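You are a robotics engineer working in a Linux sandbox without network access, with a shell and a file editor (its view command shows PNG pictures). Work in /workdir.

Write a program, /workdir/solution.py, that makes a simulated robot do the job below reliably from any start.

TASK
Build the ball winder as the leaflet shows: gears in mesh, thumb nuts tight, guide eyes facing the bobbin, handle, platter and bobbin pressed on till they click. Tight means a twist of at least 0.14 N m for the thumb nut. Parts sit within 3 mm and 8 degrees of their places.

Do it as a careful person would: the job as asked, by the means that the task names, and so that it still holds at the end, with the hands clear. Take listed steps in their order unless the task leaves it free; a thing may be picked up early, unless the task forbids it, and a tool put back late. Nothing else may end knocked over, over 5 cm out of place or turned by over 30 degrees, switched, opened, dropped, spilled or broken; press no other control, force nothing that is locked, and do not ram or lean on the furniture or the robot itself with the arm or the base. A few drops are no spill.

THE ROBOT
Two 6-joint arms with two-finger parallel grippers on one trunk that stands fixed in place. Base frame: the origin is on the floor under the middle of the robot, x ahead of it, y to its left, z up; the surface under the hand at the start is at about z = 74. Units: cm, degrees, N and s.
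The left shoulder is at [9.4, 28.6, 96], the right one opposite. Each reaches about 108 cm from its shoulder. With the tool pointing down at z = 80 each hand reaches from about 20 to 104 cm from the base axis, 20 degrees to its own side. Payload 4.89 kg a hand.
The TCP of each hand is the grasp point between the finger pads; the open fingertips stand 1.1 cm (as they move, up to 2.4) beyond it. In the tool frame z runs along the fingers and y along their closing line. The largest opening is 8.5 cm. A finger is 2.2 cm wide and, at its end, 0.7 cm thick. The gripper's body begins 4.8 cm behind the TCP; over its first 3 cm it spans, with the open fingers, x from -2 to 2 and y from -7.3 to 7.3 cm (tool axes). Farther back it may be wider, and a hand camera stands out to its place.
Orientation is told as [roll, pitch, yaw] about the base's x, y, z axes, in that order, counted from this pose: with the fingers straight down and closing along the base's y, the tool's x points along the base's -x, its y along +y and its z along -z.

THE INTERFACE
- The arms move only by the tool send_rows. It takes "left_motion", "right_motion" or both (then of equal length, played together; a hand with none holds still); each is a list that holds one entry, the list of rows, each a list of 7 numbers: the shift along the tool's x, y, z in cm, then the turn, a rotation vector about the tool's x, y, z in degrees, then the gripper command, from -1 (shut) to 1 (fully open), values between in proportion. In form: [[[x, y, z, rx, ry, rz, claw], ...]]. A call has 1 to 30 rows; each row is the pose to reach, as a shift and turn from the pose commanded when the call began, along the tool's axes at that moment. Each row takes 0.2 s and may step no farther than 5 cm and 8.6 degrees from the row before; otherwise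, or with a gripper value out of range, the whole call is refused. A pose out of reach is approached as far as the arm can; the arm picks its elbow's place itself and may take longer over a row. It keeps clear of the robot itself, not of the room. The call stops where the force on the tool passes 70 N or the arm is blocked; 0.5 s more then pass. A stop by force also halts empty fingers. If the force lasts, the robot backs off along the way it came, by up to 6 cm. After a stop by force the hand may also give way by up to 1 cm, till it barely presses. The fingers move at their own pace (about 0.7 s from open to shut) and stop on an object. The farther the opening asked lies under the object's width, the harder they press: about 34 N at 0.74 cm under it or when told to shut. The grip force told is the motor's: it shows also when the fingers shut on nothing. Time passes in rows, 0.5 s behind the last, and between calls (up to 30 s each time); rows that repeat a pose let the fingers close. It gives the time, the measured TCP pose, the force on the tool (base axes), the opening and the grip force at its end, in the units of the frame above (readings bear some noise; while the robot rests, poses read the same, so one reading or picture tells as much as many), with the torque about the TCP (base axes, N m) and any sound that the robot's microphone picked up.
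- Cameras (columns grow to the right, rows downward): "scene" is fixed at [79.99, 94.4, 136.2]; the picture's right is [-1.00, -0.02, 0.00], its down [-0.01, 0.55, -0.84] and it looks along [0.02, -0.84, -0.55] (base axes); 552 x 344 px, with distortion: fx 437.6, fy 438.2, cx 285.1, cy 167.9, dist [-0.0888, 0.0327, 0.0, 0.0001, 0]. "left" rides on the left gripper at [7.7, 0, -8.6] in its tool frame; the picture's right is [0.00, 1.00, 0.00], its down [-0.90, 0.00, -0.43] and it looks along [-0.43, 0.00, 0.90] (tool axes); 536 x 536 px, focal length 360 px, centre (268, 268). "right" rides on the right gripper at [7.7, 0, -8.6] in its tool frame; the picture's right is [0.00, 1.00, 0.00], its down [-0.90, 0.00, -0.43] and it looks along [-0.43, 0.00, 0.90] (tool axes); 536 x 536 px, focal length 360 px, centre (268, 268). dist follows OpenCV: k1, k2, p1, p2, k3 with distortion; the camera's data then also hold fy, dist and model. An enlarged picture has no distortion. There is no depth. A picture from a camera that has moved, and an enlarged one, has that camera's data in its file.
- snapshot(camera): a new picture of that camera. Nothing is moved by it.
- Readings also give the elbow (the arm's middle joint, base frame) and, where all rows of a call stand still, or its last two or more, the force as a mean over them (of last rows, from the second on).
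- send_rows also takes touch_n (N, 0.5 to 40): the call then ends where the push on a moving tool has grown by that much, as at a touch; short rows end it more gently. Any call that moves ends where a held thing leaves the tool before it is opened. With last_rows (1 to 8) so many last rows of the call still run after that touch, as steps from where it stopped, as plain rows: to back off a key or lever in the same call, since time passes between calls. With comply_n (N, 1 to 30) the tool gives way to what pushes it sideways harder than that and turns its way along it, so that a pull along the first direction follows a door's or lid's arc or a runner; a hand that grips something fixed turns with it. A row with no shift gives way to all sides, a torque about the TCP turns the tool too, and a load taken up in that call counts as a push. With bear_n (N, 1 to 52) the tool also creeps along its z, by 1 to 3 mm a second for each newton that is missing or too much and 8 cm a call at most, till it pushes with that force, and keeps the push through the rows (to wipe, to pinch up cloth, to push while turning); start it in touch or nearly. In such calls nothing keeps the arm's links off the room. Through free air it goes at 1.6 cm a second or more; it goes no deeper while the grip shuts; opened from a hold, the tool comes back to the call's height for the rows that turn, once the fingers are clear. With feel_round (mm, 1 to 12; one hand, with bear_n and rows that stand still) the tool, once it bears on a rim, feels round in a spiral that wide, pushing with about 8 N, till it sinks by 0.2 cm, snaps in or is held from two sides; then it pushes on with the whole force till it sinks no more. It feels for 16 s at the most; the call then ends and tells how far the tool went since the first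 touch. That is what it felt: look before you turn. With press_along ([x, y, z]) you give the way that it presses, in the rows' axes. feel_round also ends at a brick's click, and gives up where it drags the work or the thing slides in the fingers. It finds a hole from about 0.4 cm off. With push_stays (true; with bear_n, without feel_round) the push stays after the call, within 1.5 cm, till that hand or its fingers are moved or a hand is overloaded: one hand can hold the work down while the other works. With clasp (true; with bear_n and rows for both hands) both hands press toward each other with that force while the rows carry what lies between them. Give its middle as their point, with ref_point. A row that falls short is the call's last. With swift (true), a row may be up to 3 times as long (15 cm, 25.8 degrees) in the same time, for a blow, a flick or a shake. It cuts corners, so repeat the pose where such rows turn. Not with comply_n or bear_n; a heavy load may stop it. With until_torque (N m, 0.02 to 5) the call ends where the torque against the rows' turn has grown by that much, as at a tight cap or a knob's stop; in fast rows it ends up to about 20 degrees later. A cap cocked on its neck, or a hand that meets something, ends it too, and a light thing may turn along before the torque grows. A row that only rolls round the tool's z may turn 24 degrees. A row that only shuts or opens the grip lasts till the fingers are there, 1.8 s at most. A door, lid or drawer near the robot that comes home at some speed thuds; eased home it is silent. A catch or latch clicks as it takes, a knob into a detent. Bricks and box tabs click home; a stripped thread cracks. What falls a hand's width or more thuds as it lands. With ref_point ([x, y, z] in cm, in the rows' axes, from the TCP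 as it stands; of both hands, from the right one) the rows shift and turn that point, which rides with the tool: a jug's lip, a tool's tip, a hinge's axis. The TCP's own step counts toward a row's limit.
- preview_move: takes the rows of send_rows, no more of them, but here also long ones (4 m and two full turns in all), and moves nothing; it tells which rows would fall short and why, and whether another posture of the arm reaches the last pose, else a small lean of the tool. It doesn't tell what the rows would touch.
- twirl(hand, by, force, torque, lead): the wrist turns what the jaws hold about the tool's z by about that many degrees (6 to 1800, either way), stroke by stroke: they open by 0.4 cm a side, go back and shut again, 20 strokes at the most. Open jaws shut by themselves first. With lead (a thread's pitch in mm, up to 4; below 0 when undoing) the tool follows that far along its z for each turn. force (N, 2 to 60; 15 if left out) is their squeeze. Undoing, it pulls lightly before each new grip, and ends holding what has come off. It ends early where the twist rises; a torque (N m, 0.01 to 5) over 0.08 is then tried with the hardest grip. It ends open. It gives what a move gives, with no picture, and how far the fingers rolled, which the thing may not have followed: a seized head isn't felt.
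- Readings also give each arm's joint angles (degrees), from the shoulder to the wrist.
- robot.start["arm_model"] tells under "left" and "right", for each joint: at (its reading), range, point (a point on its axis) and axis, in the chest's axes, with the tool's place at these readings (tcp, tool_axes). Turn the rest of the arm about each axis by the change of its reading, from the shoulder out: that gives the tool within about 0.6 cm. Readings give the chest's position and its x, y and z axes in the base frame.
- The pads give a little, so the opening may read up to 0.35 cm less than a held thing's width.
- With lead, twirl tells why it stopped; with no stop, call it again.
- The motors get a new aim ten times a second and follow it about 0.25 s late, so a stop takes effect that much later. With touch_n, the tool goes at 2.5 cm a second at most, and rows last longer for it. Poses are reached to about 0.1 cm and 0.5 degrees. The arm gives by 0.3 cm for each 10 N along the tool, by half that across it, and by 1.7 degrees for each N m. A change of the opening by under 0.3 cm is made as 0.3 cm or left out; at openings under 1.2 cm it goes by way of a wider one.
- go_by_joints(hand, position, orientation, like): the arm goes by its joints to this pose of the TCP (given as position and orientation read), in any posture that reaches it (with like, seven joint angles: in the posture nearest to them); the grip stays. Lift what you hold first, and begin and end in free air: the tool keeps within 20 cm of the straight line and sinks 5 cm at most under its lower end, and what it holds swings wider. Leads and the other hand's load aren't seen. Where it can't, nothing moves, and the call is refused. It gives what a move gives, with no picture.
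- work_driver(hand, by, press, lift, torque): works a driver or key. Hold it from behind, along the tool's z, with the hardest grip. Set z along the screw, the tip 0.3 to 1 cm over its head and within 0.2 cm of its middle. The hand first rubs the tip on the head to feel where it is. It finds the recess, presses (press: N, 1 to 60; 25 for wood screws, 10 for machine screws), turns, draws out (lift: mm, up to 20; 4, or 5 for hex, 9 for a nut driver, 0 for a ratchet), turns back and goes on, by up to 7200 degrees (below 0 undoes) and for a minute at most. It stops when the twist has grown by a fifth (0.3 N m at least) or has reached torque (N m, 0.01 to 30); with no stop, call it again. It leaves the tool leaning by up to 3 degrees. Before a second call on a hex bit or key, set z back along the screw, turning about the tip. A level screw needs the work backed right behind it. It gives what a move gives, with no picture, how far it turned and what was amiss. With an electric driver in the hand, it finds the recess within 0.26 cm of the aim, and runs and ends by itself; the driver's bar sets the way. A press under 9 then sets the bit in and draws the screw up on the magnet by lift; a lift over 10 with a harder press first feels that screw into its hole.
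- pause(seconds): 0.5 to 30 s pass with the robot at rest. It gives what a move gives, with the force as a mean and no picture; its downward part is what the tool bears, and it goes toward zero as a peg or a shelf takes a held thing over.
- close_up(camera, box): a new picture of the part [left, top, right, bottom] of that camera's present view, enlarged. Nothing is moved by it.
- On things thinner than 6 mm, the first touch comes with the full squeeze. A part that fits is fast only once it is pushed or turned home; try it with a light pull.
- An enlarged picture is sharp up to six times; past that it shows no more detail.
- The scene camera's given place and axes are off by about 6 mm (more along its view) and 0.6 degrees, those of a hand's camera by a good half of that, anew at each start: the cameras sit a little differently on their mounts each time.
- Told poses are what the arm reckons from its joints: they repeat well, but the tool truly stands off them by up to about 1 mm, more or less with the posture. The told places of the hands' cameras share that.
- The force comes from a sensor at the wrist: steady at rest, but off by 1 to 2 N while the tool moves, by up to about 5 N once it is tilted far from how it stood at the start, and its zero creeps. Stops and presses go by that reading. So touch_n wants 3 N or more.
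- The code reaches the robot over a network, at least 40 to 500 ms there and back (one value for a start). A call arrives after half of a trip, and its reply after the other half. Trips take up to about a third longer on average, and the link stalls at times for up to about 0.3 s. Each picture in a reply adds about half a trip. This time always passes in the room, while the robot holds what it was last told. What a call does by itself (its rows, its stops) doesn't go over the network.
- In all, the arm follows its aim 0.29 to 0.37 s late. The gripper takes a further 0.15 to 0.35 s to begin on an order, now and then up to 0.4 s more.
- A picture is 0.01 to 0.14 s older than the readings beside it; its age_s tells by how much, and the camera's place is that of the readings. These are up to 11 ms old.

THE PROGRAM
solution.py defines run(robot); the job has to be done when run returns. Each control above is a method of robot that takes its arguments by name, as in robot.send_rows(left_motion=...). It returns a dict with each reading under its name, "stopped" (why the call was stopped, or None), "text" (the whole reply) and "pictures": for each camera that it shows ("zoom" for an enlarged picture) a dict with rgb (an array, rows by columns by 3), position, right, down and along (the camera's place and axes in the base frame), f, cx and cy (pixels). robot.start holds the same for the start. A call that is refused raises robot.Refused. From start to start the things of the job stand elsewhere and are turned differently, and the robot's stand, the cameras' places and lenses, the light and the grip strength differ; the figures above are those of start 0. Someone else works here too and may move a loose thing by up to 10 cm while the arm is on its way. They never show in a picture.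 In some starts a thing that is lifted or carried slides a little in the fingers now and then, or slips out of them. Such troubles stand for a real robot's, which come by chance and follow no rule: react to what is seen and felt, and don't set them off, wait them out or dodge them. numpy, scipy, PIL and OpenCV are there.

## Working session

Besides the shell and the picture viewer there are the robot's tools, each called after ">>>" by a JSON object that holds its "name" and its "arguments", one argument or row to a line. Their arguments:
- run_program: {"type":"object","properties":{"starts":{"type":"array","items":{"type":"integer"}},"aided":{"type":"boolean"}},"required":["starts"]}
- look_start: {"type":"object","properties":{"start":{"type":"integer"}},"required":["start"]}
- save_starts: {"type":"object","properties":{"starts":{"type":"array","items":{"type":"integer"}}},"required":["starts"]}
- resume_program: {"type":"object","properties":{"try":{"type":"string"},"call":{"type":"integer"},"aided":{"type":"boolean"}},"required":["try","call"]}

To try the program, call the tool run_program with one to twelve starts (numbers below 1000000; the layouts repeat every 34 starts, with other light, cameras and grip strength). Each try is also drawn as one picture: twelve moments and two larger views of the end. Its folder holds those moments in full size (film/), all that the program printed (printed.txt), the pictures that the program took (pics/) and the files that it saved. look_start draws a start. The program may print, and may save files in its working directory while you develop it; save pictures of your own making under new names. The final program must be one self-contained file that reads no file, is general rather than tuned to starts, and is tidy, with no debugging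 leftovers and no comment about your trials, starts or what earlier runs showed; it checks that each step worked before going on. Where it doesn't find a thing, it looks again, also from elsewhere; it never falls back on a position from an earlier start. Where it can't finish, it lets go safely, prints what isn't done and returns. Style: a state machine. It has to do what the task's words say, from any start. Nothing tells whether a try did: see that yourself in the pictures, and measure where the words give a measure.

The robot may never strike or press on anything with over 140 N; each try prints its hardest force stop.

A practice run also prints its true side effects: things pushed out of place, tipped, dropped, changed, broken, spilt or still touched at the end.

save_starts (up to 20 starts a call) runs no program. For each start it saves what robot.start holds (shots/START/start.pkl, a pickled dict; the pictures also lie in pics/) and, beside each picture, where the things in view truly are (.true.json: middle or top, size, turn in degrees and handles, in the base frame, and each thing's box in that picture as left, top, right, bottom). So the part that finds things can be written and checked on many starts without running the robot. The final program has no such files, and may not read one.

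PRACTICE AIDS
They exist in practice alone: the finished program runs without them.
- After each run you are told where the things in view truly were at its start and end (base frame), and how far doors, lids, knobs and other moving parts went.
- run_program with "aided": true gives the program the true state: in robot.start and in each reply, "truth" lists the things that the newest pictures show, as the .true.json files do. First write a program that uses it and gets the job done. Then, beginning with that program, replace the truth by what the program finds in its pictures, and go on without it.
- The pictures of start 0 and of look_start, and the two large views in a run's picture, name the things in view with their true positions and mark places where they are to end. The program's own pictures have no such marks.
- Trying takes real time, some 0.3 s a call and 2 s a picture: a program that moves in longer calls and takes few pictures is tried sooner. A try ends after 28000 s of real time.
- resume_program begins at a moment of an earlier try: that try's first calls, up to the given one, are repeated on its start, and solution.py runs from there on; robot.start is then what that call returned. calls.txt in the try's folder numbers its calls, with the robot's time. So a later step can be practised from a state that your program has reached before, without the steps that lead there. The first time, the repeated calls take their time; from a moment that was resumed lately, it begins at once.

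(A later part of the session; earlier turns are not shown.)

```bash
cd /workdir && cat src/b_vision.py
```

```text
# --------------------------------------------------------------------------------------------
# Seeing
# --------------------------------------------------------------------------------------------

HUES = {"wood": (20, 48), "gold": (27, 68), "blue": (190, 240), "red": (-25, 12),
        "green": (105, 170), "brown": (10, 27.5)}
NEUTRAL = (1.0, 1.0, 1.0)
UNKNOWN = 0.35      # the colour evidence of a place that is out of sight

# How freely a fit may shift a thing along x, y, z (cm) and turn it about them (degrees).
ON_SUPPORT = np.array([1.0, 1.0, 1e-3, 1e-2, 1e-2, 10.0])
ON_AXLE = np.array([0.05, 0.05, 0.5, 0.5, 0.5, 10.0])
SPINNING = np.array([1e-3, 1e-3, 1e-3, 1e-2, 1e-2, 10.0])
IN_FINGERS = np.array([0.1, 0.1, 0.25, 0.5, 2.0, 10.0])
ANYHOW = np.array([1.0, 1.0, 1.0, 15.0, 15.0, 15.0])


def paint(canvas, points, value=1):
    """Fills the convex hull of some pixel positions."""
    hull = cv2.convexHull(np.round(np.clip(points, -3e4, 3e4) * 16).astype(np.int32))
    cv2.fillConvexPoly(canvas, hull, float(value), shift=4)


def sample(image, pixels, outside=0.0):
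    """An image's values at a list or a table of pixel positions."""
    table = np.asarray(pixels, np.float32)
    values = cv2.remap(image, table if table.ndim == 3 else table[None], None, cv2.INTER_LINEAR,
                       borderMode=cv2.BORDER_CONSTANT, borderValue=outside)
    return values if table.ndim == 3 else values[0]


def grown(mask, pixels):
    size = 2 * int(np.ceil(pixels)) + 1
    return cv2.dilate(mask, cv2.getStructuringElement(cv2.MORPH_ELLIPSE, (size, size)))


class View:
    """A picture, its camera, and the evidence for each part colour in it."""

    def __init__(self, picture, tint=NEUTRAL, correction=None):
        self.rgb = picture["rgb"].astype(np.float32)
        self.shape = self.rgb.shape[:2]
        u, _, vt = np.linalg.svd(np.array([picture[k] for k in ("right", "down", "along")]).T)
        self.told = Pose(picture["position"], u @ vt)
        self.camera = self.told @ (correction or Pose())
        self.focal = np.array([picture["f"], picture.get("fy") or picture["f"]])
        self.centre = np.array([picture["cx"], picture["cy"]]) - 0.5
        self.distortion = picture.get("dist")
        self.blocked = np.zeros(self.shape, np.float32)
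        self.tool = None
        self.balance(tint)

    def balance(self, tint):
        """Makes the mat's colour neutral."""
        smooth = cv2.GaussianBlur(self.rgb, (0, 0), 0.8) / np.float32(tint)
        hue, self.saturation, self.value = cv2.split(cv2.cvtColor(smooth, cv2.COLOR_RGB2HSV))
        self.hue = (hue + 60) % 360 - 60
        self.cache = {}

    def project(self, points):
        local = (np.asarray(points) - self.camera.p) @ self.camera.R
        flat = local[..., :2] / np.maximum(local[..., 2:], 0.5)
        if self.distortion is not None:
            r2 = np.minimum((flat ** 2).sum(-1, keepdims=True), 2.0)
            flat = flat * (1 + self.distortion[0] * r2 + self.distortion[1] * r2 ** 2)
        return self.centre + self.focal * flat

    def ray(self, pixel):
        direction = self.camera.R @ np.append((pixel - self.centre) / self.focal, 1.0)
        return direction / norm(direction)

    def at_height(self, pixel, z):
        ray = self.ray(pixel)
        return self.camera.p + ray * (z - self.camera.p[2]) / min(ray[2], -0.02)

    def scale(self, point):
        """Pixels per cm at a point."""
        return self.focal[0] / max((point - self.camera.p) @ self.camera.axis, 3.0)

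    def sees(self, points):
        return sample(self.blocked, self.project(points), 1.0) < 0.01

    def silhouette(self, pieces, pose):
        mask = np.zeros(self.shape, np.float32)
        for piece in pieces:
            paint(mask, self.project(pose(piece)))
        return mask

    def behind(self, things):
        """The same view with some things marked as blocking it."""
        view = copy.copy(self)
        view.cache = {}
        for thing in things:
            hidden = grown(self.silhouette(thing.kind.solid, thing.pose), 3)
            view.blocked = np.maximum(view.blocked, hidden)
        return view

    def evidence(self, kind):
        """For each pixel, from 0 to 1, how much it looks like that kind of part."""
        key = kind if kind.colour == "pale" else kind.colour
        if key not in self.cache:
            self.cache[key] = np.where(self.blocked > 0, UNKNOWN,
                                       self.likeness(kind)).astype(np.float32)
        return self.cache[key]

    def likeness(self, kind):
        hue, saturation, value = self.hue, self.saturation, self.value
        if kind.colour == "pale":
            brighter = ramp(value / self.surround(value, kind, 35), 1.05, 1.25)
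            on_colour = ramp(self.surround(saturation, kind, 65), 0.25, 0.35)
            return ramp(saturation, 0.32, 0.2) * np.maximum(brighter, on_colour)
        if kind.colour == "grey":
            return ramp(saturation, 0.085, 0.055) * ramp(value, 240, 220)
        low, high = HUES[kind.colour]
        like = ramp(hue, low - 2, low + 2) * ramp(hue, high + 2, high - 2)
        like *= ramp(saturation, 0.2, 0.33) * ramp(value, 12, 30)
        if kind.colour == "gold":
            like *= ramp(saturation + 0.03 * (hue - 32), 0.62, 0.78)
        return like

    def surround(self, channel, kind, percentile):
        """A channel's level in a neighbourhood well wider than the part."""
        ahead = self.at_height(self.centre - (0, 0.15 * self.focal[1]), MAT_LEVEL + 3)
        cell = np.clip(2.6 * kind.size * self.scale(ahead) / 15, 2, 40)
        small = cv2.resize(channel, None, fx=1 / cell, fy=1 / cell, interpolation=cv2.INTER_AREA)
        hidden = cv2.resize(self.blocked, small.shape[::-1], interpolation=cv2.INTER_AREA) > 0.2
        nearest = ndimage.distance_transform_edt(hidden, return_indices=True)[1]
        level = ndimage.percentile_filter(small[tuple(nearest)], percentile, 15)
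        return cv2.resize(level, self.shape[::-1]) + 1e-3


def along_loop(view, loop, spacing):
    """Evenly spaced points on a closed line, with its normals in the picture."""
    pixels = view.project(loop)
    sides = np.roll(pixels, -1, 0) - pixels
    lengths = norm(sides) + 1e-9
    ends = np.cumsum(lengths)
    marks = np.arange(spacing / 2, ends[-1], spacing)
    side = np.searchsorted(ends, marks)
    rest = ((ends[side] - marks) / lengths[side])[:, None]
    points = loop[side] * rest + np.roll(loop, -1, 0)[side] * (1 - rest)
    return points, np.c_[sides[side, 1], -sides[side, 0]] / lengths[side, None]


def outline(view, thing):
    """A thing's visible edge points, their outward normals, and which lie on its silhouette."""
    spacing = max(2.0, min(thing.kind.size, 8.0) * view.scale(thing.middle) / 70)
    runs = []
    for piece in map(thing.pose, thing.shown):
        hull = cv2.convexHull(view.project(piece).astype(np.float32), returnPoints=False)
        runs.append(along_loop(view, piece[hull[:, 0]], spacing))
    count = sum(len(points) for points, _ in runs)
    for loop, side in thing.kind.rims:
        sight = view.camera.p - thing.pose(loop[0])
        if side * thing.pose.axis @ sight > 0.25 * norm(sight):
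            runs.append(along_loop(view, thing.pose(loop), 0.7 * spacing))
    points, normals = (np.vstack(column) for column in zip(*runs))
    outer = np.arange(len(points)) < count
    if not len(points):
        return points, normals, outer
    pixels = view.project(points)
    keep = ~outer | (sample(view.silhouette(thing.shown, thing.pose), pixels + 2 * normals) < 0.3)
    for side in (-2.5, 2.5):
        keep &= sample(view.blocked, pixels + side * normals, 1.0) < 0.01
    return points[keep], normals[keep], outer[keep]


def match_edges(view, thing, reach):
    """For each outline point, the offset in pixels of the likeliest edge (nan where none is)."""
    points, normals, outer = outline(view, thing)
    if not len(points):
        return points, normals, np.zeros(0)
    steps = np.arange(-np.ceil(reach) - 3, np.ceil(reach) + 3.1, 0.5)
    pixels = view.project(points)[:, None] + steps[:, None] * normals[:, None]
    aside = (normals[:, ::-1] * (1, -1))[:, None]
    profile = sum(sample(view.rgb, pixels + k * aside) for k in (-1, 0, 1)) / 3
    slope = ndimage.gaussian_filter1d(profile, 1.5, axis=1, order=1)
    grey = slope.mean(2)
    strength = np.sqrt(grey ** 2 + 9 * ((slope - grey[..., None]) ** 2).mean(2))
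    strength *= ndimage.maximum_filter1d(sample(view.blocked, pixels, 1.0), 7, axis=1) < 0.01
    before, after = np.roll(strength, 1, 1), np.roll(strength, -1, 1)
    merit = np.sqrt(strength) * (strength >= np.maximum(before, after)) * (strength > 0.9)
    merit *= np.exp(-0.5 * (steps / reach) ** 2) * (abs(steps) <= reach)
    if thing.kind.colour != "pale":
        colour = sample(view.evidence(thing.kind), pixels)
        fall = np.roll(colour, 5, 1) - np.roll(colour, -5, 1)
        merit[outer] *= 0.4 + np.clip(fall[outer], -0.3, 1.0)
    best = np.arange(len(points)), merit.argmax(1)
    bend = np.minimum(before[best] - 2 * strength[best] + after[best], -1e-6)
    offsets = steps[best[1]] + 0.5 * np.clip((before[best] - after[best]) / (2 * bend), -1, 1)
    return points, normals, np.where(merit[best] > 0, offsets, np.nan)


def judged(views, thing):
    """Scores how well a thing's outline and colour agree with the pictures."""
    hits, fills = [], []
    for view in views:
        scale = view.scale(thing.middle)
        offsets = match_edges(view, thing, max(2.5, 0.08 * scale))[2]
        inside = view.silhouette(thing.shown, thing.pose)
        around = (grown(inside, max(3, 0.3 * scale)) > inside) & (view.blocked == 0)
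        inside = (inside > 0) & (view.blocked == 0)
        if len(offsets) >= 16 and inside.any() and around.any():
            colour = view.evidence(thing.kind)
            hits.append(abs(offsets) < max(0.9, 0.045 * scale))
            fills.append(colour[inside].mean() - colour[around].mean())
    if hits:
        thing.edges, thing.fill = np.concatenate(hits).mean(), np.mean(fills)
    return thing


def nudged(pose, pivot, frame, change):
    """A pose shifted along and turned about the axes of a frame."""
    rotation = turn(*(frame @ change[3:]))
    return Pose(pivot + frame @ change[:3] + rotation @ (pose.p - pivot), rotation @ pose.R)


def with_teeth_aligned(views, thing):
    """Spins a gear, by less than half a tooth, to where the pictures show its teeth."""
    teeth = thing.kind.teeth
    ring = thing.pose(circle(0.15 * teeth + 0.12, 0.5, 16 * teeth))
    total = 0j
    for view in views:
        colour = sample(view.evidence(thing.kind), view.project(ring)).reshape(teeth, 16)
        whole = view.sees(ring).reshape(teeth, 16).all(1)
        total += (colour[whole] * np.exp(2j * np.pi * np.arange(16) / 16)).sum()
    return thing.at(thing.pose.spun(np.degrees(np.angle(total)) / teeth))


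def fit(views, thing, freedom, frame=np.eye(3), reach=0.3):
    """Draws a thing's outline onto the edges of the pictures, and scores the result."""
    if thing.kind.teeth:
        thing = with_teeth_aligned(views, thing)
    first, pivot, change = thing.pose, thing.middle, np.zeros(6)
    for search in np.geomspace(reach, 0.07, 5):
        rows, gaps = [], []
        for view in views:
            scale = view.scale(pivot)
            points, normals, offsets = match_edges(view, thing, max(2.0, search * scale))
            found = ~np.isnan(offsets)
            points, normals = points[found], normals[found]
            motions = [*frame.T, *(np.radians(np.cross(axis, points - pivot)) for axis in frame.T)]
            pixels = view.project(points)
            rows.append(np.array([((view.project(points + 0.01 * motion) - pixels) * normals).sum(1)
                                  for motion in motions]).T * 100 / scale)
            gaps.append(offsets[found] / scale)
        rows, gaps = np.vstack(rows), np.concatenate(gaps)
        if len(gaps) < 10:
            break
        step = np.zeros(6)
        for _ in range(4):
            weights = 4e4 / len(gaps) / (1 + ((gaps - rows @ step) / (0.4 * search)) ** 2)
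            step = np.linalg.solve(rows.T * weights @ rows + np.diag(freedom ** -2.0),
                                   rows.T * weights @ gaps - change / freedom ** 2)
        change += step
        thing = thing.at(nudged(first, pivot, frame, change))
    return judged(views, thing)


class Window:
    """The colour evidence round a place, in which silhouettes are slid to their best match."""

    def __init__(self, view, evidence, kind, place, reach):
        self.view = view
        self.step = max(1.0, view.scale(place) * min(0.2, kind.size / 24))
        half = (0.75 * kind.size + reach + 0.6) * view.scale(place) / self.step
        self.corner = view.project(place) - int(half) * self.step
        cells = np.arange(2 * int(half) + 1) * self.step
        self.patch = sample(cv2.GaussianBlur(evidence, (0, 0), 0.4 * self.step),
                            np.dstack(np.meshgrid(cells, cells)) + self.corner, UNKNOWN)

    def match(self, thing):
        """The best contrast that the thing's silhouette finds, and the pixel of its middle."""
        pieces = [self.view.project(thing.pose(piece)) / self.step for piece in thing.shown]
        low = np.vstack(pieces).min(0) - 3
        size = np.ceil(np.vstack(pieces).max(0) + 4 - low).astype(int)
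        inside = np.zeros(np.minimum(size[::-1], self.patch.shape), np.float32)
        for piece in pieces:
            paint(inside, piece - low)
        around = grown(inside, 2) - inside
        stencil = inside / max(inside.sum(), 1) - around / max(around.sum(), 1)
        _, contrast, _, at = cv2.minMaxLoc(cv2.matchTemplate(self.patch, stencil, cv2.TM_CCORR))
        return contrast, self.view.project(thing.middle) + self.corner + (at - low) * self.step


def with_eye_aligned(views, thing):
    """Spins a yarn guide by a quarter turn if need be, so that its eye looks along its x."""
    ring = circle(EYE_RADIUS, 0) @ turn(y=90).T + UP * (thing.kind.height + EYE_RISE)

    def glint(pose):
        total = 0.0
        for view in views:
            width = max(1.0, 0.1 * view.scale(thing.middle))
            contrast = grown(view.value, width) + grown(-view.value, width)
            total += np.sqrt(sample(contrast * (1 - view.blocked), view.project(pose(ring)))).mean()
        return total

    thing.pose = max(thing.pose, thing.pose.spun(90), key=glint)
    return thing


def with_pin_aligned(views, thing):
    """Spins the crank gear by whole teeth to where the pictures show its pin."""
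    tip = CRANK_PIN + np.vstack([circle(0.12, z, 6) for z in (1.1, 1.25, 1.4)])
    face = [circle(4.4, 1.0)]
    bare = [(1 - view.evidence(CRANK)) * view.silhouette(face, thing.pose) * (1 - view.blocked)
            for view in views]
    poses = [thing.pose.spun(360 * i / CRANK.teeth) for i in range(CRANK.teeth)]
    marks = [sum(sample(image, view.project(pose(tip))).mean() for view, image in zip(views, bare))
             for pose in poses]
    if max(marks) > 0.25:
        thing.pose = poses[int(np.argmax(marks))]
    return thing


def with_details(views, thing):
    if thing.kind.tenon:
        return with_eye_aligned(views, thing)
    return with_pin_aligned(views, thing) if thing.kind is CRANK else thing


def track(view, thing, reach, spins=(0,)):
    """Finds a thing again near its place, at the same height and lean."""
    window = Window(view, view.evidence(thing.kind), thing.kind, thing.middle, reach)
    fits = []
    for spin in spins:
        guess = thing.at(thing.pose.spun(spin))
        for _ in range(2):
            place = view.at_height(window.match(guess)[1], guess.middle[2])
            guess = guess.at(guess.pose.shifted(place - guess.middle))
        fits.append(fit([view], guess, ON_SUPPORT))
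    return max(fits, key=lambda found: found.score)


def unexplained(view, kind, known):
    """A kind's colour evidence without the known things that have the same colour."""
    evidence = view.evidence(kind).copy()
    for thing in known:
        alike = thing.kind.colour == kind.colour
        pieces = thing.kind.solid if alike else thing.kind.metal if kind.colour == "pale" else []
        if pieces:
            evidence[grown(view.silhouette(pieces, thing.pose), 2) > 0] = 0.0
    return evidence


def patches(view, kind, evidence, z):
    """The places, at height z, of patches of a kind's colour that are about its size."""
    mask = cv2.morphologyEx((evidence > 0.5).astype(np.uint8), cv2.MORPH_OPEN, np.ones((3, 3)))
    _, _, stats, centres = cv2.connectedComponentsWithStats(mask)
    least = 0.3 * kind.radius * min(2 * kind.radius, kind.height)
    for area, centre in zip(stats[1:, cv2.CC_STAT_AREA], centres[1:]):
        place = view.at_height(centre, z)
        if view.ray(centre)[2] < -0.3 and least < area / view.scale(place) ** 2 < 3 * kind.size ** 2:
            yield place


def attitudes(kind):
    """Rotations that cover every way in which a part may have come to rest."""
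    for lean in range(0, 91 if kind is COLLAR else 181, 15):
        count = max(1, round(24 * np.sin(np.radians(lean))))
        for heading in np.arange(count) * 360 / count:
            for spin in (0, 22, 45, 67) if kind.tenon and lean < 20 else (0,):
                yield turn(z=heading) @ turn(y=lean) @ turn(z=spin)


def crossing(views, pixels):
    """The point nearest to the rays through one pixel of each view, and their mean miss."""
    across = [np.eye(3) - np.outer(view.ray(pixel), view.ray(pixel))
              for view, pixel in zip(views, pixels)]
    pulls = [matrix @ view.camera.p for matrix, view in zip(across, views)]
    point = np.linalg.lstsq(sum(across), sum(pulls), rcond=None)[0]
    return point, np.mean([norm(matrix @ point - pull) for matrix, pull in zip(across, pulls)])


def fit_anyhow(views, kind, place, known):
    """The pose of a part that may lie or lean in any way, from several views of its place."""
    windows = [Window(view, unexplained(view, kind, known), kind, place, 2.5) for view in views]
    guesses = []
    for rotation in attitudes(kind):
        guess = Thing(kind, Pose(place - rotation @ kind.middle, rotation))
        for _ in range(2):
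            contrasts, pixels = zip(*(window.match(guess) for window in windows))
            middle, miss = crossing(views, pixels)
            guess = guess.at(guess.pose.shifted(np.clip(middle - guess.middle, -5, 5)))
        guesses.append((np.mean(contrasts) - 0.3 * miss, guess))
    guesses.sort(key=lambda pair: -pair[0])
    varied = []
    for _, guess in guesses:
        if len(varied) < 4 or all(guess.pose.axis @ other.pose.axis < 0.9 for other in varied):
            varied.append(guess)
    fits = [fit(views, fit(views, guess, ANYHOW, reach=0.4), ANYHOW) for guess in varied[:12]]
    return with_details(views, max(fits, key=lambda found: found.score))


def find_slab(views, kind, level, allowed=None):
    """Finds the base, the block or the mat in a plan of the table drawn from the pictures."""
    cell = 1.0 if kind is MAT else 0.5
    xs, ys = np.meshgrid(np.arange(10, 150, cell), np.arange(-80, 90, cell))
    ground = np.dstack([xs, ys, np.full(xs.shape, level + kind.height)])
    seen = [view.sees(ground) for view in views]
    votes = sum(sample(view.evidence(kind), view.project(ground)) * mask
                for view, mask in zip(views, seen))
    plan = np.where(sum(seen) > 0, votes / np.maximum(sum(seen), 1), UNKNOWN).astype(np.float32)
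    if allowed:
        plan *= allowed(ground)
    best, half = Thing(kind, Pose()), int(kind.radius / cell) + 5
    for heading in range(0, 180, 2):
        inside = np.zeros((2 * half + 1,) * 2, np.float32)
        paint(inside, (kind.pieces[0] @ turn(z=heading).T)[:, :2] / cell + half)
        around = grown(inside, 3) - inside
        response = cv2.filter2D(plan, -1, inside / inside.sum() - around / around.sum())
        _, contrast, _, (column, row) = cv2.minMaxLoc(response)
        if contrast > best.fill:
            pose = Pose((xs[row, column], ys[row, column], level), turn(z=heading))
            best = Thing(kind, pose, fill=contrast)
    return best if best.fill > 0.3 else None


def covers(thing, points, margin=0.0):
    """Whether points lie over a slab."""
    extent = thing.kind.pieces[0].max(0)[:2] + margin
    return (abs(thing.pose.inverse()(points)[..., :2]) < extent).all(-1)


def with_sockets_aligned(views, base):
    """Turns the base end for end if its dark sockets show at the other end."""
    holes = np.vstack([circle(0.25, BASE_TOP, 8) + (x, y, 0) for x, y in SOCKETS.values()])

    def light(pose):
        values = [sample(view.value, view.project(pose(holes)))[view.sees(pose(holes))]
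                  for view in views]
        return np.concatenate(values + [[255.0]]).mean()

    base.pose = min(base.pose, base.pose.spun(180), key=light)
    return base


def mat_tint(views, base):
    """The colour cast of the mat round the base."""
    band = base.pose(box(range(-19, 20), range(-11, 12), [0]))
    band = band[~covers(base, band, 2.5)]
    colours = [sample(view.rgb, view.project(band))[view.sees(band)] for view in views]
    colour = np.median(np.vstack(colours), axis=0) + 1.0
    return colour / colour.mean()


def calibrate(views, base):
    """The camera's true seat on the hand and the base's pose that explain all views together.

    Returns the camera's correction, the base and the typical misfit in pixels.
    """
    def unpack(x):
        return Pose(x[:3], turn(*x[3:6])), base.at(base.pose.shifted(x[6:9]).spun(x[9]))

    def misfit(x):
        correction, placed = unpack(x)
        gaps = [x[:6] * 2.0]
        for view, (points, normals, targets) in zip(views, matches):
            view.camera = view.told @ correction
            gaps.append(((view.project(placed.pose(points)) - targets) * normals).sum(1))
        return np.concatenate(gaps)

    loose = np.array([1.0, 1.0, 1.0, 1.0, 1.0, 3.0])
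    sights = [fit([view], fit([view], base, loose, reach=2.0), loose) for view in views]
    x = np.zeros(10)
    for _ in range(3):
        matches = []
        for view, sight in zip(views, sights):
            points, normals, offsets = match_edges(view, sight, 2.5)
            found = ~np.isnan(offsets)
            targets = view.project(points) + offsets[:, None] * normals
            matches.append((sight.pose.inverse()(points[found]), normals[found], targets[found]))
        x = least_squares(misfit, x, loss="soft_l1", f_scale=0.4).x
        sights = [unpack(x)[1]] * len(views)
    return (*unpack(x), np.median(abs(misfit(x))))
```

```bash
cd /workdir && cat src/c_arm.py
```

```text
# --------------------------------------------------------------------------------------------
# The arm
# --------------------------------------------------------------------------------------------

FINGERS_DOWN = np.diag([-1.0, 1.0, -1.0])
WIDE_OPEN, SHUT = 8.5, 0.0
PAD_HALF_WIDTH, PAD_LENGTH = 1.1, 3.75


class Trouble(Exception):
    """A step did not go as it should."""


class Dropped(Trouble):
    """The part is no longer between the fingers."""


def fingertip(opening):
    """How far the fingertips stand beyond the TCP."""
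    return np.sqrt(5.75 ** 2 - (opening / 2 - 0.55) ** 2) - 3.3


def finger_boxes(opening):
    """The fingers, their links and the palm in the tool frame, as (x, y, z) ranges."""
    tip, inner = fingertip(opening), opening / 2
    half = [((-1.1, 1.1), (inner, inner + 0.75), (tip - PAD_LENGTH, tip)),
            ((-0.8, 0.8), (inner, inner + 1.5), (tip - PAD_LENGTH, tip - 0.5)),
            ((-1.4, 1.4), (inner, inner + 2.2), (tip - 5.5, tip - 3.6)),
            ((-2.0, 2.0), (inner - 0.1, inner + 3.4), (-7.8, tip - 4.6)),
            ((-2.0, 2.0), (0.0, 6.3 + opening / 8.5), (-7.8, -4.8))]
    return half + [(x, (-y[1], -y[0]), z) for x, y, z in half]


def hand_points(opening):
    """A cloud of points that fills the gripper and its camera, in the tool frame."""
    bulk = [((-3.8, 3.8), (-4.5, 4.5), (-14.0, -7.8)), ((3.8, 10.2), (-2.3, 2.3), (-12.0, -7.6))]
    return np.vstack([box(*(np.linspace(low, high, 2 + int((high - low) / spacing))
                            for low, high in ranges))
                      for group, spacing in ((finger_boxes(opening), 0.9), (bulk, 1.6))
                      for ranges in group])


@dataclass(eq=False)
class Aim:
    """A pose of the tool with a level closing line: a yaw, then a tilt about that line."""
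    p: np.ndarray
    yaw: float
    tilt: float = 0.0

    @property
    def pose(self):
        return Pose(self.p, turn(z=self.yaw) @ FINGERS_DOWN @ turn(y=self.tilt))

    @classmethod
    def bringing(cls, tool_point, place, yaw, tilt):
        """The aim that brings a point of the tool frame to a place."""
        return cls(place - cls(np.zeros(3), yaw, tilt).pose(tool_point), yaw, tilt)

    def shifted(self, by):
        return Aim(self.p + by, self.yaw, self.tilt)

    def at_height(self, z):
        return self.shifted(UP * (z - self.p[2]))

    def way_to(self, goal, stride, swing=7.5):
        """Evenly spaced aims from here to a goal."""
        shift, yaw, tilt = goal.p - self.p, goal.yaw - self.yaw, goal.tilt - self.tilt
        count = int(max(1, np.ceil(norm(shift) / stride), np.ceil(np.hypot(yaw, tilt) / swing)))
        return [Aim(self.p + k * shift, self.yaw + k * yaw, self.tilt + k * tilt)
                for k in np.arange(1, count + 1) / count]


class Arm:
    """One arm with its gripper and its camera."""

    def __init__(self, robot, side):
        self.robot, self.side, self.reply = robot, side, robot.start
        model = robot.start["arm_model"][side]
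        chest = Pose(robot.start["chest position"], np.array(robot.start["chest axes"], float).T)
        joints, across = chest(model["point"]), chest.R @ model["axis"][1]
        in_plane = joints - np.outer(joints @ across, across)
        self.root = joints[0]
        self.offset = (joints[6] - joints[0]) @ across
        self.upper_arm = norm(in_plane[3] - in_plane[1])
        self.forearm = norm(in_plane[4] - in_plane[3])
        beyond = (chest(model["tcp"]) - joints[5]) @ chest.R
        self.wrist, self.hand = abs(beyond @ model["axis"][5]), abs(beyond @ model["axis"][6])
        self.home = Aim(self.root + (36.0, 6.0 * np.sign(self.root[1]), 12.0), 0.0)
        self.opening = WIDE_OPEN
        self.held = None    # the part between the fingers, in the tool frame
        self.heard = []
        self.mounts = []
        self.correction, self.tint = Pose(), NEUTRAL
        self.take(robot.start)
        self.first_view = self.view_of(robot.start["pictures"][side])

    def reading(self, name):
        return self.reply[f"{self.side}_{name}"]

    @property
    def measured(self):
        angles = Rotation.from_euler("xyz", self.reading("orientation"), degrees=True)
        return Pose(self.reading("position"), angles.as_matrix() @ FINGERS_DOWN)

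    def unwound(self, aim):
        """The same aim with its yaw counted within the wrist's range."""
        ahead = self.plane(aim.pose)
        return Aim(aim.p, ahead + wrap(aim.yaw - ahead), aim.tilt)

    def plane(self, pose):
        """The bearing of the upright plane in which the arm bends."""
        spoke = pose.p - self.hand * pose.axis - self.root
        return bearing(spoke) - np.degrees(np.arcsin(self.offset / max(norm(spoke[:2]), 15.0)))

    def posture(self, aim):
        """The reach to spare at an aim (below zero: out of reach), and the arm's joints there."""
        pose = aim.pose
        plane = self.plane(pose)
        ahead, across, _ = turn(z=plane).T
        link = np.cross(pose.axis, across)
        square_on = norm(link)
        link = link / max(square_on, 1e-6)
        outer = pose.p - self.hand * pose.axis
        middle = outer - self.wrist * link
        inner = middle - self.offset * across
        span = norm(inner - self.root)
        cosine = (self.upper_arm ** 2 + span ** 2 - self.forearm ** 2) / (2 * self.upper_arm * span)
        rise = np.arcsin((inner - self.root)[2] / span) + np.arccos(np.clip(cosine, -1, 1))
        elbow = self.root + self.upper_arm * (np.cos(rise) * ahead + np.sin(rise) * UP)
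        roll = np.degrees(np.arccos(np.clip(-link @ pose.R[:, 0], -1, 1)))
        cramped = roll > 172 or abs(aim.yaw - plane) > 178 or span < 25 or square_on < 0.45
        joints = [outer, middle, inner, (3 * inner + elbow) / 4, (inner + elbow) / 2]
        return -1.0 if cramped else self.upper_arm + self.forearm - span, np.array(joints)

    def take(self, reply, reached=None):
        """Notes a reply, and the pose from which the next rows will count."""
        self.reply = reply
        self.heard += [line for line in reply["text"].splitlines() if line.startswith("heard")]
        pose = self.measured
        if reached is not None and not reply["stopped"] and norm(pose.p - reached.p) < 0.4:
            error = Rotation.from_matrix(reached.pose.R.T @ pose.R).as_rotvec(degrees=True)
            self.commanded = Pose(0.7 * reached.p + 0.3 * pose.p,
                                  reached.pose.R @ turn(*(0.3 * error)))
            self.aim = reached
        else:
            yaw = bearing(pose.R[:, 1]) - 90
            tilt = np.degrees(np.arctan2(pose.R[2, 0], -pose.R[2, 2]))
            self.commanded, self.aim = pose, self.unwound(Aim(pose.p, yaw, tilt))

    def play(self, steps, reached, **options):
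        """Sends rows of shifts and turns. Returns why they stopped short, or None."""
        rows = [[float(value) for value in (*step, self.opening / 4.25 - 1)] for step in steps]
        self.take(self.robot.send_rows(**{f"{self.side}_motion": [rows]}, **options), reached)
        if self.held and self.reading("gripper_width") < 0.6:
            raise Dropped("it slipped out of the fingers")
        return self.reply["stopped"]

    def send(self, aims, **options):
        """Runs through a list of aims. Returns why it stopped short, or None."""
        for first in range(0, len(aims), 30):
            batch = aims[first:first + 30]
            steps = [self.commanded.inverse() @ aim.pose for aim in batch]
            steps = [(*step.p, *Rotation.from_matrix(step.R).as_rotvec(degrees=True))
                     for step in steps]
            if self.play(steps, None if "bear_n" in options else batch[-1], **options):
                break
        return self.reply["stopped"]

    def move(self, goal, stride=3.5):
        """Goes straight to a goal through free air."""
        stopped = self.send(self.aim.way_to(goal, stride) + [goal])
        if stopped or norm(self.measured.p - goal.p) > 0.8:
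            raise Trouble(f"the arm fell short of its goal ({stopped})")

    def feel_to(self, goal, force, stride=0.25):
        """Goes slowly toward a goal. Returns whether it touched something on the way."""
        return self.send(self.aim.way_to(goal, stride) + [goal], touch_n=force) is not None

    def pressing(self, force):
        """The options of a call that pushes straight down with a force."""
        return {"bear_n": force, "press_along": [float(v) for v in -UP @ self.commanded.R]}

    def press(self, force, seconds, **options):
        self.play(np.zeros((round(seconds * 5), 6)), None, **self.pressing(force), **options)

    def grip(self, opening):
        self.opening = min(opening, WIDE_OPEN)
        self.play(np.zeros((2, 6)), self.aim)
        return self.reading("gripper_width")

    def twirl(self, **options):
        self.take(self.robot.twirl(hand=self.side, **options))
        self.opening = self.reading("gripper_width")
        return self.reply

    def look(self):
        return self.view_of(self.robot.snapshot(camera=self.side)["pictures"][self.side])

    def look_closely(self, thing):
        """An enlarged picture of a thing and its surroundings."""
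        view = copy.copy(self.first_view)
        view.camera = self.measured @ self.mount @ self.correction
        pixels = view.project(thing.pose(np.vstack(thing.kind.solid)))
        side = int(np.clip(np.ptp(pixels, axis=0).max() + 3 * view.scale(thing.middle),
                           130, min(view.shape)))
        corner = (pixels.min(0) + pixels.max(0) - side) / 2
        left, top = map(int, np.clip(corner, 0, np.array(view.shape[::-1]) - side))
        reply = self.robot.close_up(camera=self.side, box=[left, top, left + side, top + side])
        return self.view_of(reply["pictures"]["zoom"])

    def view_of(self, picture):
        """A picture of the hand's camera, with the fingers marked as blocking it."""
        view = View(picture, self.tint, self.correction)
        self.mounts.append(self.measured.inverse() @ view.told)
        view.tool = view.told @ self.mount.inverse()
        fingers = [box(*ranges) for ranges in finger_boxes(self.reading("gripper_width"))]
        view.blocked = grown(view.silhouette(fingers, view.tool), 2)
        return view

    @property
    def mount(self):
        """The camera's told pose in the tool frame, averaged over the readings so far."""
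        rotation = Rotation.from_matrix([mount.R for mount in self.mounts]).mean()
        return Pose(np.mean([mount.p for mount in self.mounts], axis=0), rotation.as_matrix())
```

```bash
cd /workdir && cat src/d_plan.py
```

```text
# --------------------------------------------------------------------------------------------
# Planning
# --------------------------------------------------------------------------------------------

JOINT_BULK = np.vstack([circle(6.0, 0.0, 12), circle(4.2, -4.2, 8), [(0.0, 0.0, -6.0)]])
LYING_HEIGHT = 4.2      # no part that has fallen over is higher
OPEN_BY, RELEASE_BY = 2.0, 1.0


class Bench:
    """What is known of the things on the table."""

    def __init__(self, base):
        self.mat = self.block = None
        self.loose = []
        self.built = {}     # each fitted part by its step, as a pose in the frame of the base
        self.found_on(base)

    def found_on(self, base):
        """Sets the frame of the work place: x along the base, y away from the robot."""
        self.base = base
        self.site = base.pose if base.pose.R[:, 1] @ base.pose.p > 0 else base.pose.spun(180)

    @property
    def level(self):
        return self.site.p[2]

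    @property
    def facing(self):
        """The bearing across the base, toward the leaflet."""
        return self.site.heading + 90

    @property
    def fitted(self):
        return [Thing(step.kind, self.base.pose @ pose, True) for step, pose in self.built.items()]

    @property
    def things(self):
        boards = [board for board in (self.base, self.mat, self.block) if board]
        return boards + self.fitted + self.loose

    def lying(self, kind):
        return [thing for thing in self.loose if thing.kind is kind]

    def is_taken(self, thing):
        """Whether another part is known to be in a thing's place."""
        return any(norm(thing.middle - other.middle) < 0.3 * (thing.kind.width + other.kind.width)
                   for other in self.loose + self.fitted)

    def missing(self, kind):
        """How many parts of a kind are neither fitted nor known to lie about."""
        return (sum(step.kind is kind for step in STEPS)
                - sum(thing.kind is kind for thing in self.things))

    def seat(self, step):
        """Where a step's part belongs; a gear is spun so that it meshes with its neighbour."""
        poses = {done.kind: pose for done, pose in self.built.items()}
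        seat = poses[CRANK] @ step.seat if step.kind is HANDLE else step.seat
        if step.kind in MESHES_WITH:
            mate = MESHES_WITH[step.kind]
            seat = seat.spun(wrap(180 - mate.teeth * poses[mate].heading) / step.kind.teeth)
        return self.base.pose @ seat

    def relief(self, margin, floor=-0.6, without=None):
        things = [thing for thing in self.things if thing is not without]
        return Relief(things + [Thing(LEAFLET, self.site)], self.level + floor, margin)


class Relief:
    """The height of whatever stands on the table, cell by cell, widened by a margin."""
    CORNER, CELL, SIZE = np.array([0.0, -95.0]), 0.2, np.array([800, 950])

    def __init__(self, things, floor, margin):
        heights = np.zeros(self.SIZE[::-1], np.float32)
        solids = [thing.pose(piece) for thing in things for piece in thing.kind.solid]
        for solid in sorted(solids, key=lambda points: points[:, 2].max()):
            paint(heights, self.cells(solid), solid[:, 2].max())
        self.heights = np.maximum(grown(heights, margin / self.CELL), floor)

    def cells(self, points):
        return (points[:, :2] - self.CORNER) / self.CELL

    def gap(self, points):
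        """How far some points could sink before one of them touches."""
        columns, rows = np.clip(np.round(self.cells(points)), 0, self.SIZE - 1).astype(int).T
        return (points[:, 2] - self.heights[rows, columns]).min()


def slant(held):
    """The tool's tilt at which the part in its fingers is upright."""
    return np.degrees(np.arctan2(held.pose.axis[0], -held.pose.axis[2]))


def placing(held, target, yaw, lean=0.0):
    """The aim, near a yaw, that brings the part in the fingers to a pose."""
    tilt = wrap(slant(held) + lean)
    if held.kind.period and not lean:
        heading = (Aim(target.p, yaw, tilt).pose @ held.pose).heading
        yaw += wrap(target.heading - heading, held.kind.period)
    return Aim.bringing(held.pose.p, target.p, yaw, tilt)


def picking(thing, yaw, tilt):
    """The aim at which the pads lie as low on a part's neck as they may."""
    low, high = thing.kind.neck
    angle = np.radians(slant(thing.at(Aim(thing.pose.p, yaw, tilt).pose.inverse() @ thing.pose)))
    along, across = np.cos(angle), np.sin(angle)
    aside = np.clip(-2 * across, -0.5, 0.5) if high - low < 1.2 and along > 0.4 else 0.0
    hold = low + 0.5 * along + (PAD_HALF_WIDTH - abs(aside)) * abs(across)
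    hold = hold if along > 0.4 else (low + high) / 2
    pad = (aside, 0.0, fingertip(thing.kind.width) - 0.5)
    return Aim.bringing(pad, thing.pose(UP * hold), yaw, tilt)


class Planner:
    """Chooses poses that the arm reaches and at which it touches nothing, and ways between."""

    def __init__(self, arm, bench):
        self.arm, self.bench = arm, bench

    def gap(self, relief, aim, cloud):
        joints = self.arm.posture(aim)[1]
        return relief.gap(np.vstack([aim.pose(cloud), *(joints[:, None] + JOINT_BULK)]))

    def reaches(self, aim, spare=0.3):
        return self.arm.posture(aim)[0] > spare

    def cloud(self, opening):
        """The points of the hand and of what it holds, in the tool frame."""
        held = self.arm.held
        if not held:
            return hand_points(opening)
        core = np.outer(np.linspace(0, held.kind.height, 8), UP)
        return np.vstack([hand_points(held.kind.width), *map(held.pose, held.kind.solid + [core])])

    def route(self, goal, opening):
        """The corners of a way up, across everything and down to a goal."""
        start, relief = self.arm.aim, self.bench.relief(1.5, LYING_HEIGHT)
        cloud = np.vstack([self.cloud(self.arm.opening), self.cloud(opening)])
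        spoke = ((start.p + goal.p) / 2 - self.arm.root) * (1, 1, 0)
        pivots = [start.p, goal.p] + [goal.p * UP + self.arm.root * (1, 1, 0)
                                      + radius * spoke / norm(spoke) for radius in (68, 52)]
        detours = [[Aim(p, start.yaw, start.tilt), Aim(p, goal.yaw, goal.tilt)] for p in pivots]

        def along(corners):
            legs = (a.way_to(b, 1.5) for a, b in itertools.pairwise(corners))
            return [corners[0], *itertools.chain(*legs)]

        for detour in [[]] + detours:
            corners = [start, *detour, goal]
            safe = 0.8 + max(aim.p[2] - self.gap(relief, aim, cloud) for aim in along(corners))
            corners = [start, *(aim.at_height(max(aim.p[2], safe)) for aim in corners), goal]
            if all(self.reaches(aim, 0.0) for aim in along(corners)[2:]):
                return corners[1:]
        raise Trouble("the arm has no free way there")

    def travel(self, goal, opening=WIDE_OPEN):
        """Moves the hand to a goal; empty fingers take a new opening once they are clear."""
        arm = self.arm
        for number, corner in enumerate(self.route(goal, opening)):
            if number and not arm.held:
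                arm.opening = opening
            if len(arm.aim.way_to(corner, 0.02, 0.2)) > 1:
                arm.move(corner, 3.5 if number else 2.0)

    def viewpoint(self, place, distance, yaw, tilt):
        """The aim nearest to a yaw and a tilt from which the camera sees a place."""
        sight = self.arm.mount.p + distance * (turn(y=-17.5) @ UP)
        cloud, relief = self.cloud(WIDE_OPEN), self.bench.relief(1.5, LYING_HEIGHT)
        changes = itertools.product(range(-180, 180, 15), range(-50, 31, 10), (0, 4, 8, 14))
        for swing, nod, rise in sorted(changes, key=lambda c: np.abs(c) @ (0.5, 1.0, 3.0)):
            aim = Aim.bringing(sight, place, yaw + swing, np.clip(tilt + nod, -40, 50))
            aim = self.arm.unwound(aim.shifted(rise * UP))
            if self.reaches(aim, 1.0) and self.gap(relief, aim, cloud) > 0.8:
                return aim
        raise Trouble("the camera cannot be brought there")

    def strain(self, aim, cloud, tight, wide):
        """What speaks against an aim: little reach to spare, or little room round the hand."""
        spare = self.arm.posture(aim)[0]
        if spare < 0.3 or self.gap(tight, aim, cloud) < 0.0:
            return np.inf
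        return 12 * max(0.0, 2.0 - spare) + 8 * (self.gap(wide, aim, cloud) < 0.0)

    def picks(self, thing):
        """The ways to take a part, as (cost, aim), the best first."""
        kind, pose = thing.kind, thing.pose
        if 6 < pose.lean < 174:
            yaws = bearing(pose.axis) + np.array([0, 180])
        elif kind.tenon:
            yaws = pose.heading + np.arange(0, 360, 90)
        else:
            yaws = self.bench.facing + np.arange(0, 360, 10)
        whole = self.bench.relief(0.2)
        tight, wide = (self.bench.relief(margin, without=thing) for margin in (0.2, 1.0))
        shut, spread = hand_points(kind.width), hand_points(kind.width + OPEN_BY)
        options = []
        for yaw, tilt in itertools.product(yaws, range(-55, 66, 5)):
            aim = self.arm.unwound(picking(thing, yaw, tilt))
            if self.reaches(aim):
                lift = max(0, 0.1 - min(self.gap(tight, aim, shut), self.gap(whole, aim, spread)))
                aim = aim.shifted(lift * UP)
                cost = self.strain(aim, spread, tight, wide) + abs(tilt) + 40 * lift
                if lift < (0.25 if pose.lean < 45 else 0.55) and cost < np.inf:
                    options.append((cost + 0.03 * abs(aim.yaw - self.arm.plane(aim.pose)), aim))
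        return sorted(options, key=lambda option: option[0])

    def spots(self, kind, near, without):
        """A few free places on the mat, well within reach and near a point."""
        bench, room = self.bench, kind.size / 2 + 2.5
        relief = bench.relief(1.0, without=without)
        patch = np.vstack([circle(radius, 0.2) for radius in np.linspace(0, room, 5)])
        places = bench.site(box(range(-36, 37, 2), range(-16, 13, 2), [0]))
        free = [place for place in places
                if covers(bench.mat, place, -room) and relief.gap(place + patch) > 0
                and self.reaches(self.arm.unwound(Aim(place, bench.facing)), 6.0)]
        return sorted(free, key=lambda place: norm(place - near))[:24:8]

    def seatings(self, held, seat):
        """The aims that would put the held part on its seat, as (cost, aim)."""
        steep = abs(slant(held))
        if steep < (8 if held.kind is NUT else 62):
            for yaw in self.bench.facing + np.arange(0, 360, 15):
                yield steep, placing(held, seat, yaw)

    def settings(self, held, spots):
        """The aims that would set the held part down for a better grip, as (cost, aim)."""
        kind, corners = held.kind, np.vstack(held.kind.solid)
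        leans = {share * kind.settles: 200 + 30 * abs(share) for share in (0, -0.5, 0.5, -1, 1)}
        for lean, cost in (leans | {-90: 500, 90: 500}).items():
            tilt = wrap(slant(held) + lean)
            for spot, yaw in itertools.product(spots if abs(tilt) < 66 else [], range(0, 360, 30)):
                rest = Pose(rotation=turn(z=self.bench.facing + yaw) @ turn(y=lean))
                shift = spot - rest(kind.middle) * (1, 1, 0) - UP * rest(corners)[:, 2].min()
                away = rest.axis[:2] @ (spot - self.arm.root)[:2] / norm(spot - self.arm.root)
                target = Pose(shift, self.bench.base.pose.R)
                yield cost + 20 * away + abs(tilt) / 2, placing(held, target,
                                                               self.bench.facing + yaw, lean)

    def best(self, options, kind, near_yaw, reliefs=None):
        """The best of some ways to put a part down, as (cost, aim); the aim may be None."""
        tight, wide = reliefs or (self.bench.relief(0.2), self.bench.relief(1.0))
        cloud = hand_points(kind.width + RELEASE_BY) - (0, 0, 0.15)
        best = np.inf, None
        for cost, aim in options:
            aim = self.arm.unwound(aim)
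            cost += 0.04 * abs(aim.yaw - near_yaw)
            if cost < best[0]:
                best = min(best, (cost + self.strain(aim, cloud, tight, wide), aim),
                           key=lambda option: option[0])
        return best

    def pick_for(self, thing, seat):
        """The grip that takes a part to its seat or, failing that, to a better place."""
        reliefs = [self.bench.relief(margin, without=thing) for margin in (0.2, 1.0)]
        spots = self.spots(thing.kind, thing.middle, thing)
        least, choice = np.inf, None
        for cost, aim in self.picks(thing)[:120]:
            if cost < least:
                held = thing.at(aim.pose.inverse() @ thing.pose)
                options = itertools.chain(self.seatings(held, seat),
                                          self.settings(held, spots) if least > 200 else [])
                cost += self.best(options, thing.kind, aim.yaw, reliefs)[0]
                if cost < least:
                    least, choice = cost, aim
        if choice is None:
            raise Trouble("it lies where the fingers cannot take it")
        return choice
```

```bash
cd /workdir && cat src/e_scout.py
```

```text
# --------------------------------------------------------------------------------------------
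# Looking about
# --------------------------------------------------------------------------------------------

# Larger parts come first, so that a piece of one is not taken for a smaller part of its colour.
SEARCH_ORDER = [CRANK, BOBBIN, PINION, IDLER, COLLAR, PLATTER, TALL_GUIDE, SHORT_GUIDE, HANDLE, NUT]

# Each sweep along the mat: its stops along and across the base, the yaw and tilt, the distance.
SWEEPS = [((36, 12, -12, -36), -4, 0, 0, 42),
          ((-44, -22, 0, 22, 44), -10, 25, 10, 36),
          ((48, 28, 8, -8, -28, -48), 8, -10, -10, 36)]


class Scout:
    """Looks at things with the hand's camera and keeps the record of the bench."""

    def __init__(self, planner):
        self.planner, self.arm, self.bench = planner, planner.arm, planner.bench

    def look(self):
        view, held = self.arm.look(), self.arm.held
        return view.behind([held.at(view.tool @ held.pose)]) if held else view

    def look_at(self, place, distance, swing=0.0, tilt=0.0):
        yaw = self.bench.facing + swing
        self.planner.travel(self.planner.viewpoint(place, distance, yaw, tilt))
        return self.look()

    def calibrate(self):
        """Measures the camera's seat on the hand, its colour cast and the base's pose."""
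        arm, bench = self.arm, self.bench
        inward = -np.sign(bench.facing)
        stops = [(-7, 30, 0, 0), (7, 26, 0, -30), (9, 22, 90, 5), (-5, 26, 80, -20), (0, 23, 170, 10)]
        views = [self.look_at(bench.site((along, 0, BASE_TOP)), distance, inward * swing, tilt)
                 for along, distance, swing, tilt in stops]
        base = find_slab(views, BASE, bench.level)
        if base is None:
            raise Trouble("the base is not where it was seen")
        correction, base, misfit = calibrate(views, base)
        if misfit > 0.4 or min(judged([view], base).edges for view in views) < 0.5:
            raise Trouble("the views of the base do not agree")
        arm.correction, arm.tint = correction, mat_tint(views, base)
        bench.found_on(with_sockets_aligned(views, base))

    def base_in(self, view):
        """The base as a view shows it, and how far that is from its known place."""
        known = self.bench.base
        base = fit([view.behind(self.bench.fitted)], known, 0.3 * ON_SUPPORT)
        corners = BASE.pieces[0]
        shift = norm(base.pose(corners) - known.pose(corners)).max()
        return base, shift if base.edges > 0.5 else np.inf

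    def overlook(self):
        """Looks over the winder: where its base stands, and how its gears are turned."""
        bench = self.bench
        for attempt in range(3):
            view = self.look_at(bench.base.pose(4 * UP), 27, 0, -15)
            base, shift = self.base_in(view)
            if shift < np.inf:
                bench.base = base if shift > 0.1 else bench.base
                break
            views = [self.look_at(bench.site((along, 0, 0)), 42, 20 * attempt) for along in (-8, 8)]
            base = find_slab(views, BASE, bench.level) or bench.base
            base.pose = max(base.pose, base.pose.spun(180),
                            key=lambda pose: pose.R[:, 0] @ bench.base.pose.R[:, 0])
            bench.base = fit(views, base, ON_SUPPORT, reach=1.2)
        else:
            raise Trouble("the base is not where it was")
        for step, gear in zip(bench.built, bench.fitted):
            if step.kind.teeth and bench.missing(HANDLE) + len(bench.lying(HANDLE)):
                found = with_details([view], fit([view], gear, SPINNING))
                bench.built[step] = bench.base.pose.inverse() @ found.pose

    def places_of(self, kind, view, z):
        """Places on or near the mat at which a view shows a patch of a kind's colour."""
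        bench = self.bench
        evidence = unexplained(view, kind, bench.things)
        if kind.colour == "pale":
            evidence *= 1 - grown(1 - view.silhouette(MAT.pieces, bench.mat.pose), 6)
        return [place for place in patches(view, kind, evidence, z) if covers(bench.mat, place, 14)]

    def survey(self, sweep):
        """Notes the mat, the block and the parts that stand upright. Returns its views."""
        bench = self.bench
        stops, across, swing, tilt, distance = SWEEPS[sweep % len(SWEEPS)]
        places = [bench.site((along, across, 0)) for along in stops]
        places = min(places, places[::-1], key=lambda way: norm(way[0] - self.arm.aim.p))
        views = [self.look_at(place, distance, swing, tilt) for place in places]
        if bench.mat is None:
            mat = find_slab(views, MAT, bench.level)
            if mat is None:
                raise Trouble("the mat is not in sight")
            bench.mat = fit(views, mat, ON_SUPPORT, reach=1.5)
        bench.block = find_slab(views, BLOCK, bench.level, lambda points:
                                covers(bench.mat, points, 6) & ~covers(bench.base, points, 2))
        bench.loose = []
        for kind in SEARCH_ORDER:
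            if bench.missing(kind):
                self.note_upright(kind, views)
        return views

    def note_upright(self, kind, views):
        bench = self.bench
        sunk = bool(kind.tenon)
        z = bench.level + kind.middle[2] + (BLOCK.height - TENON if sunk else 0.0)
        sightings = []
        for view in views:
            for place in self.places_of(kind, view, z):
                guess = Thing(kind, Pose(place - kind.middle), sunk)
                thing = track(view, guess, 1.5, (0, 22, 45, 67) if sunk else (0,))
                if thing.edges > 0.45:
                    showing = [other for other in views if other.sees(thing.middle[None])[0]]
                    sightings.append(fit(showing or [view], thing, ON_SUPPORT))
        for thing in sorted(sightings, key=lambda seen: -seen.score):
            if thing.sure and bench.missing(kind) and not bench.is_taken(thing):
                bench.loose.append(with_details(views, thing))

    def study(self, kind, place):
        """Looks at a place from three sides for a part that may lie or lean in any way."""
        bench = self.bench
        views = [self.look_at(place, 24, swing, tilt)
                 for swing, tilt in ((-25, -15), (30, 20), (85, -15))]
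        thing = fit_anyhow(views, kind, place, bench.things)
        if not thing.sure or bench.is_taken(thing):
            return None
        if min(thing.pose.lean, 180 - thing.pose.lean) < 6:
            upside_down = thing.pose.lean > 90 and kind is not COLLAR
            rotation = turn(z=thing.pose.heading) @ turn(x=180 * upside_down)
            thing.pose = Pose(thing.middle - rotation @ kind.middle, rotation)
        return thing

    def held_part(self):
        """Measures how the part sits between the fingers."""
        arm, held = self.arm, self.arm.held
        view = arm.look_closely(held.at(arm.measured @ held.pose))
        expected, frame = view.tool @ held.pose, turn(z=arm.aim.yaw)
        freedom = IN_FINGERS * (1, 1, 1, 1, 1, 1 if held.kind.teeth else 0.01)
        found = fit([view], held.at(expected), freedom, frame)
        if found.edges < 0.8:
            pads = view.tool(1.5 * UP)
            slides = box((0, -0.5, 0.5), [0], (0, -0.6, -1.2), [0], (0, -12, 12, -26, 26), [0])
            found = max((fit([view], held.at(nudged(expected, pads, frame, slide)), freedom, frame)
                         for slide in slides), key=lambda thing: thing.edges)
        if found.edges < 0.55:
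            return None
        pose = view.tool.inverse() @ found.pose
        level = Rotation.align_vectors([pose.axis * (1, 0, 1)], [pose.axis])[0].as_matrix()
        return held.at(Pose(pose.p * (1, 0, 1), level @ pose.R))
```

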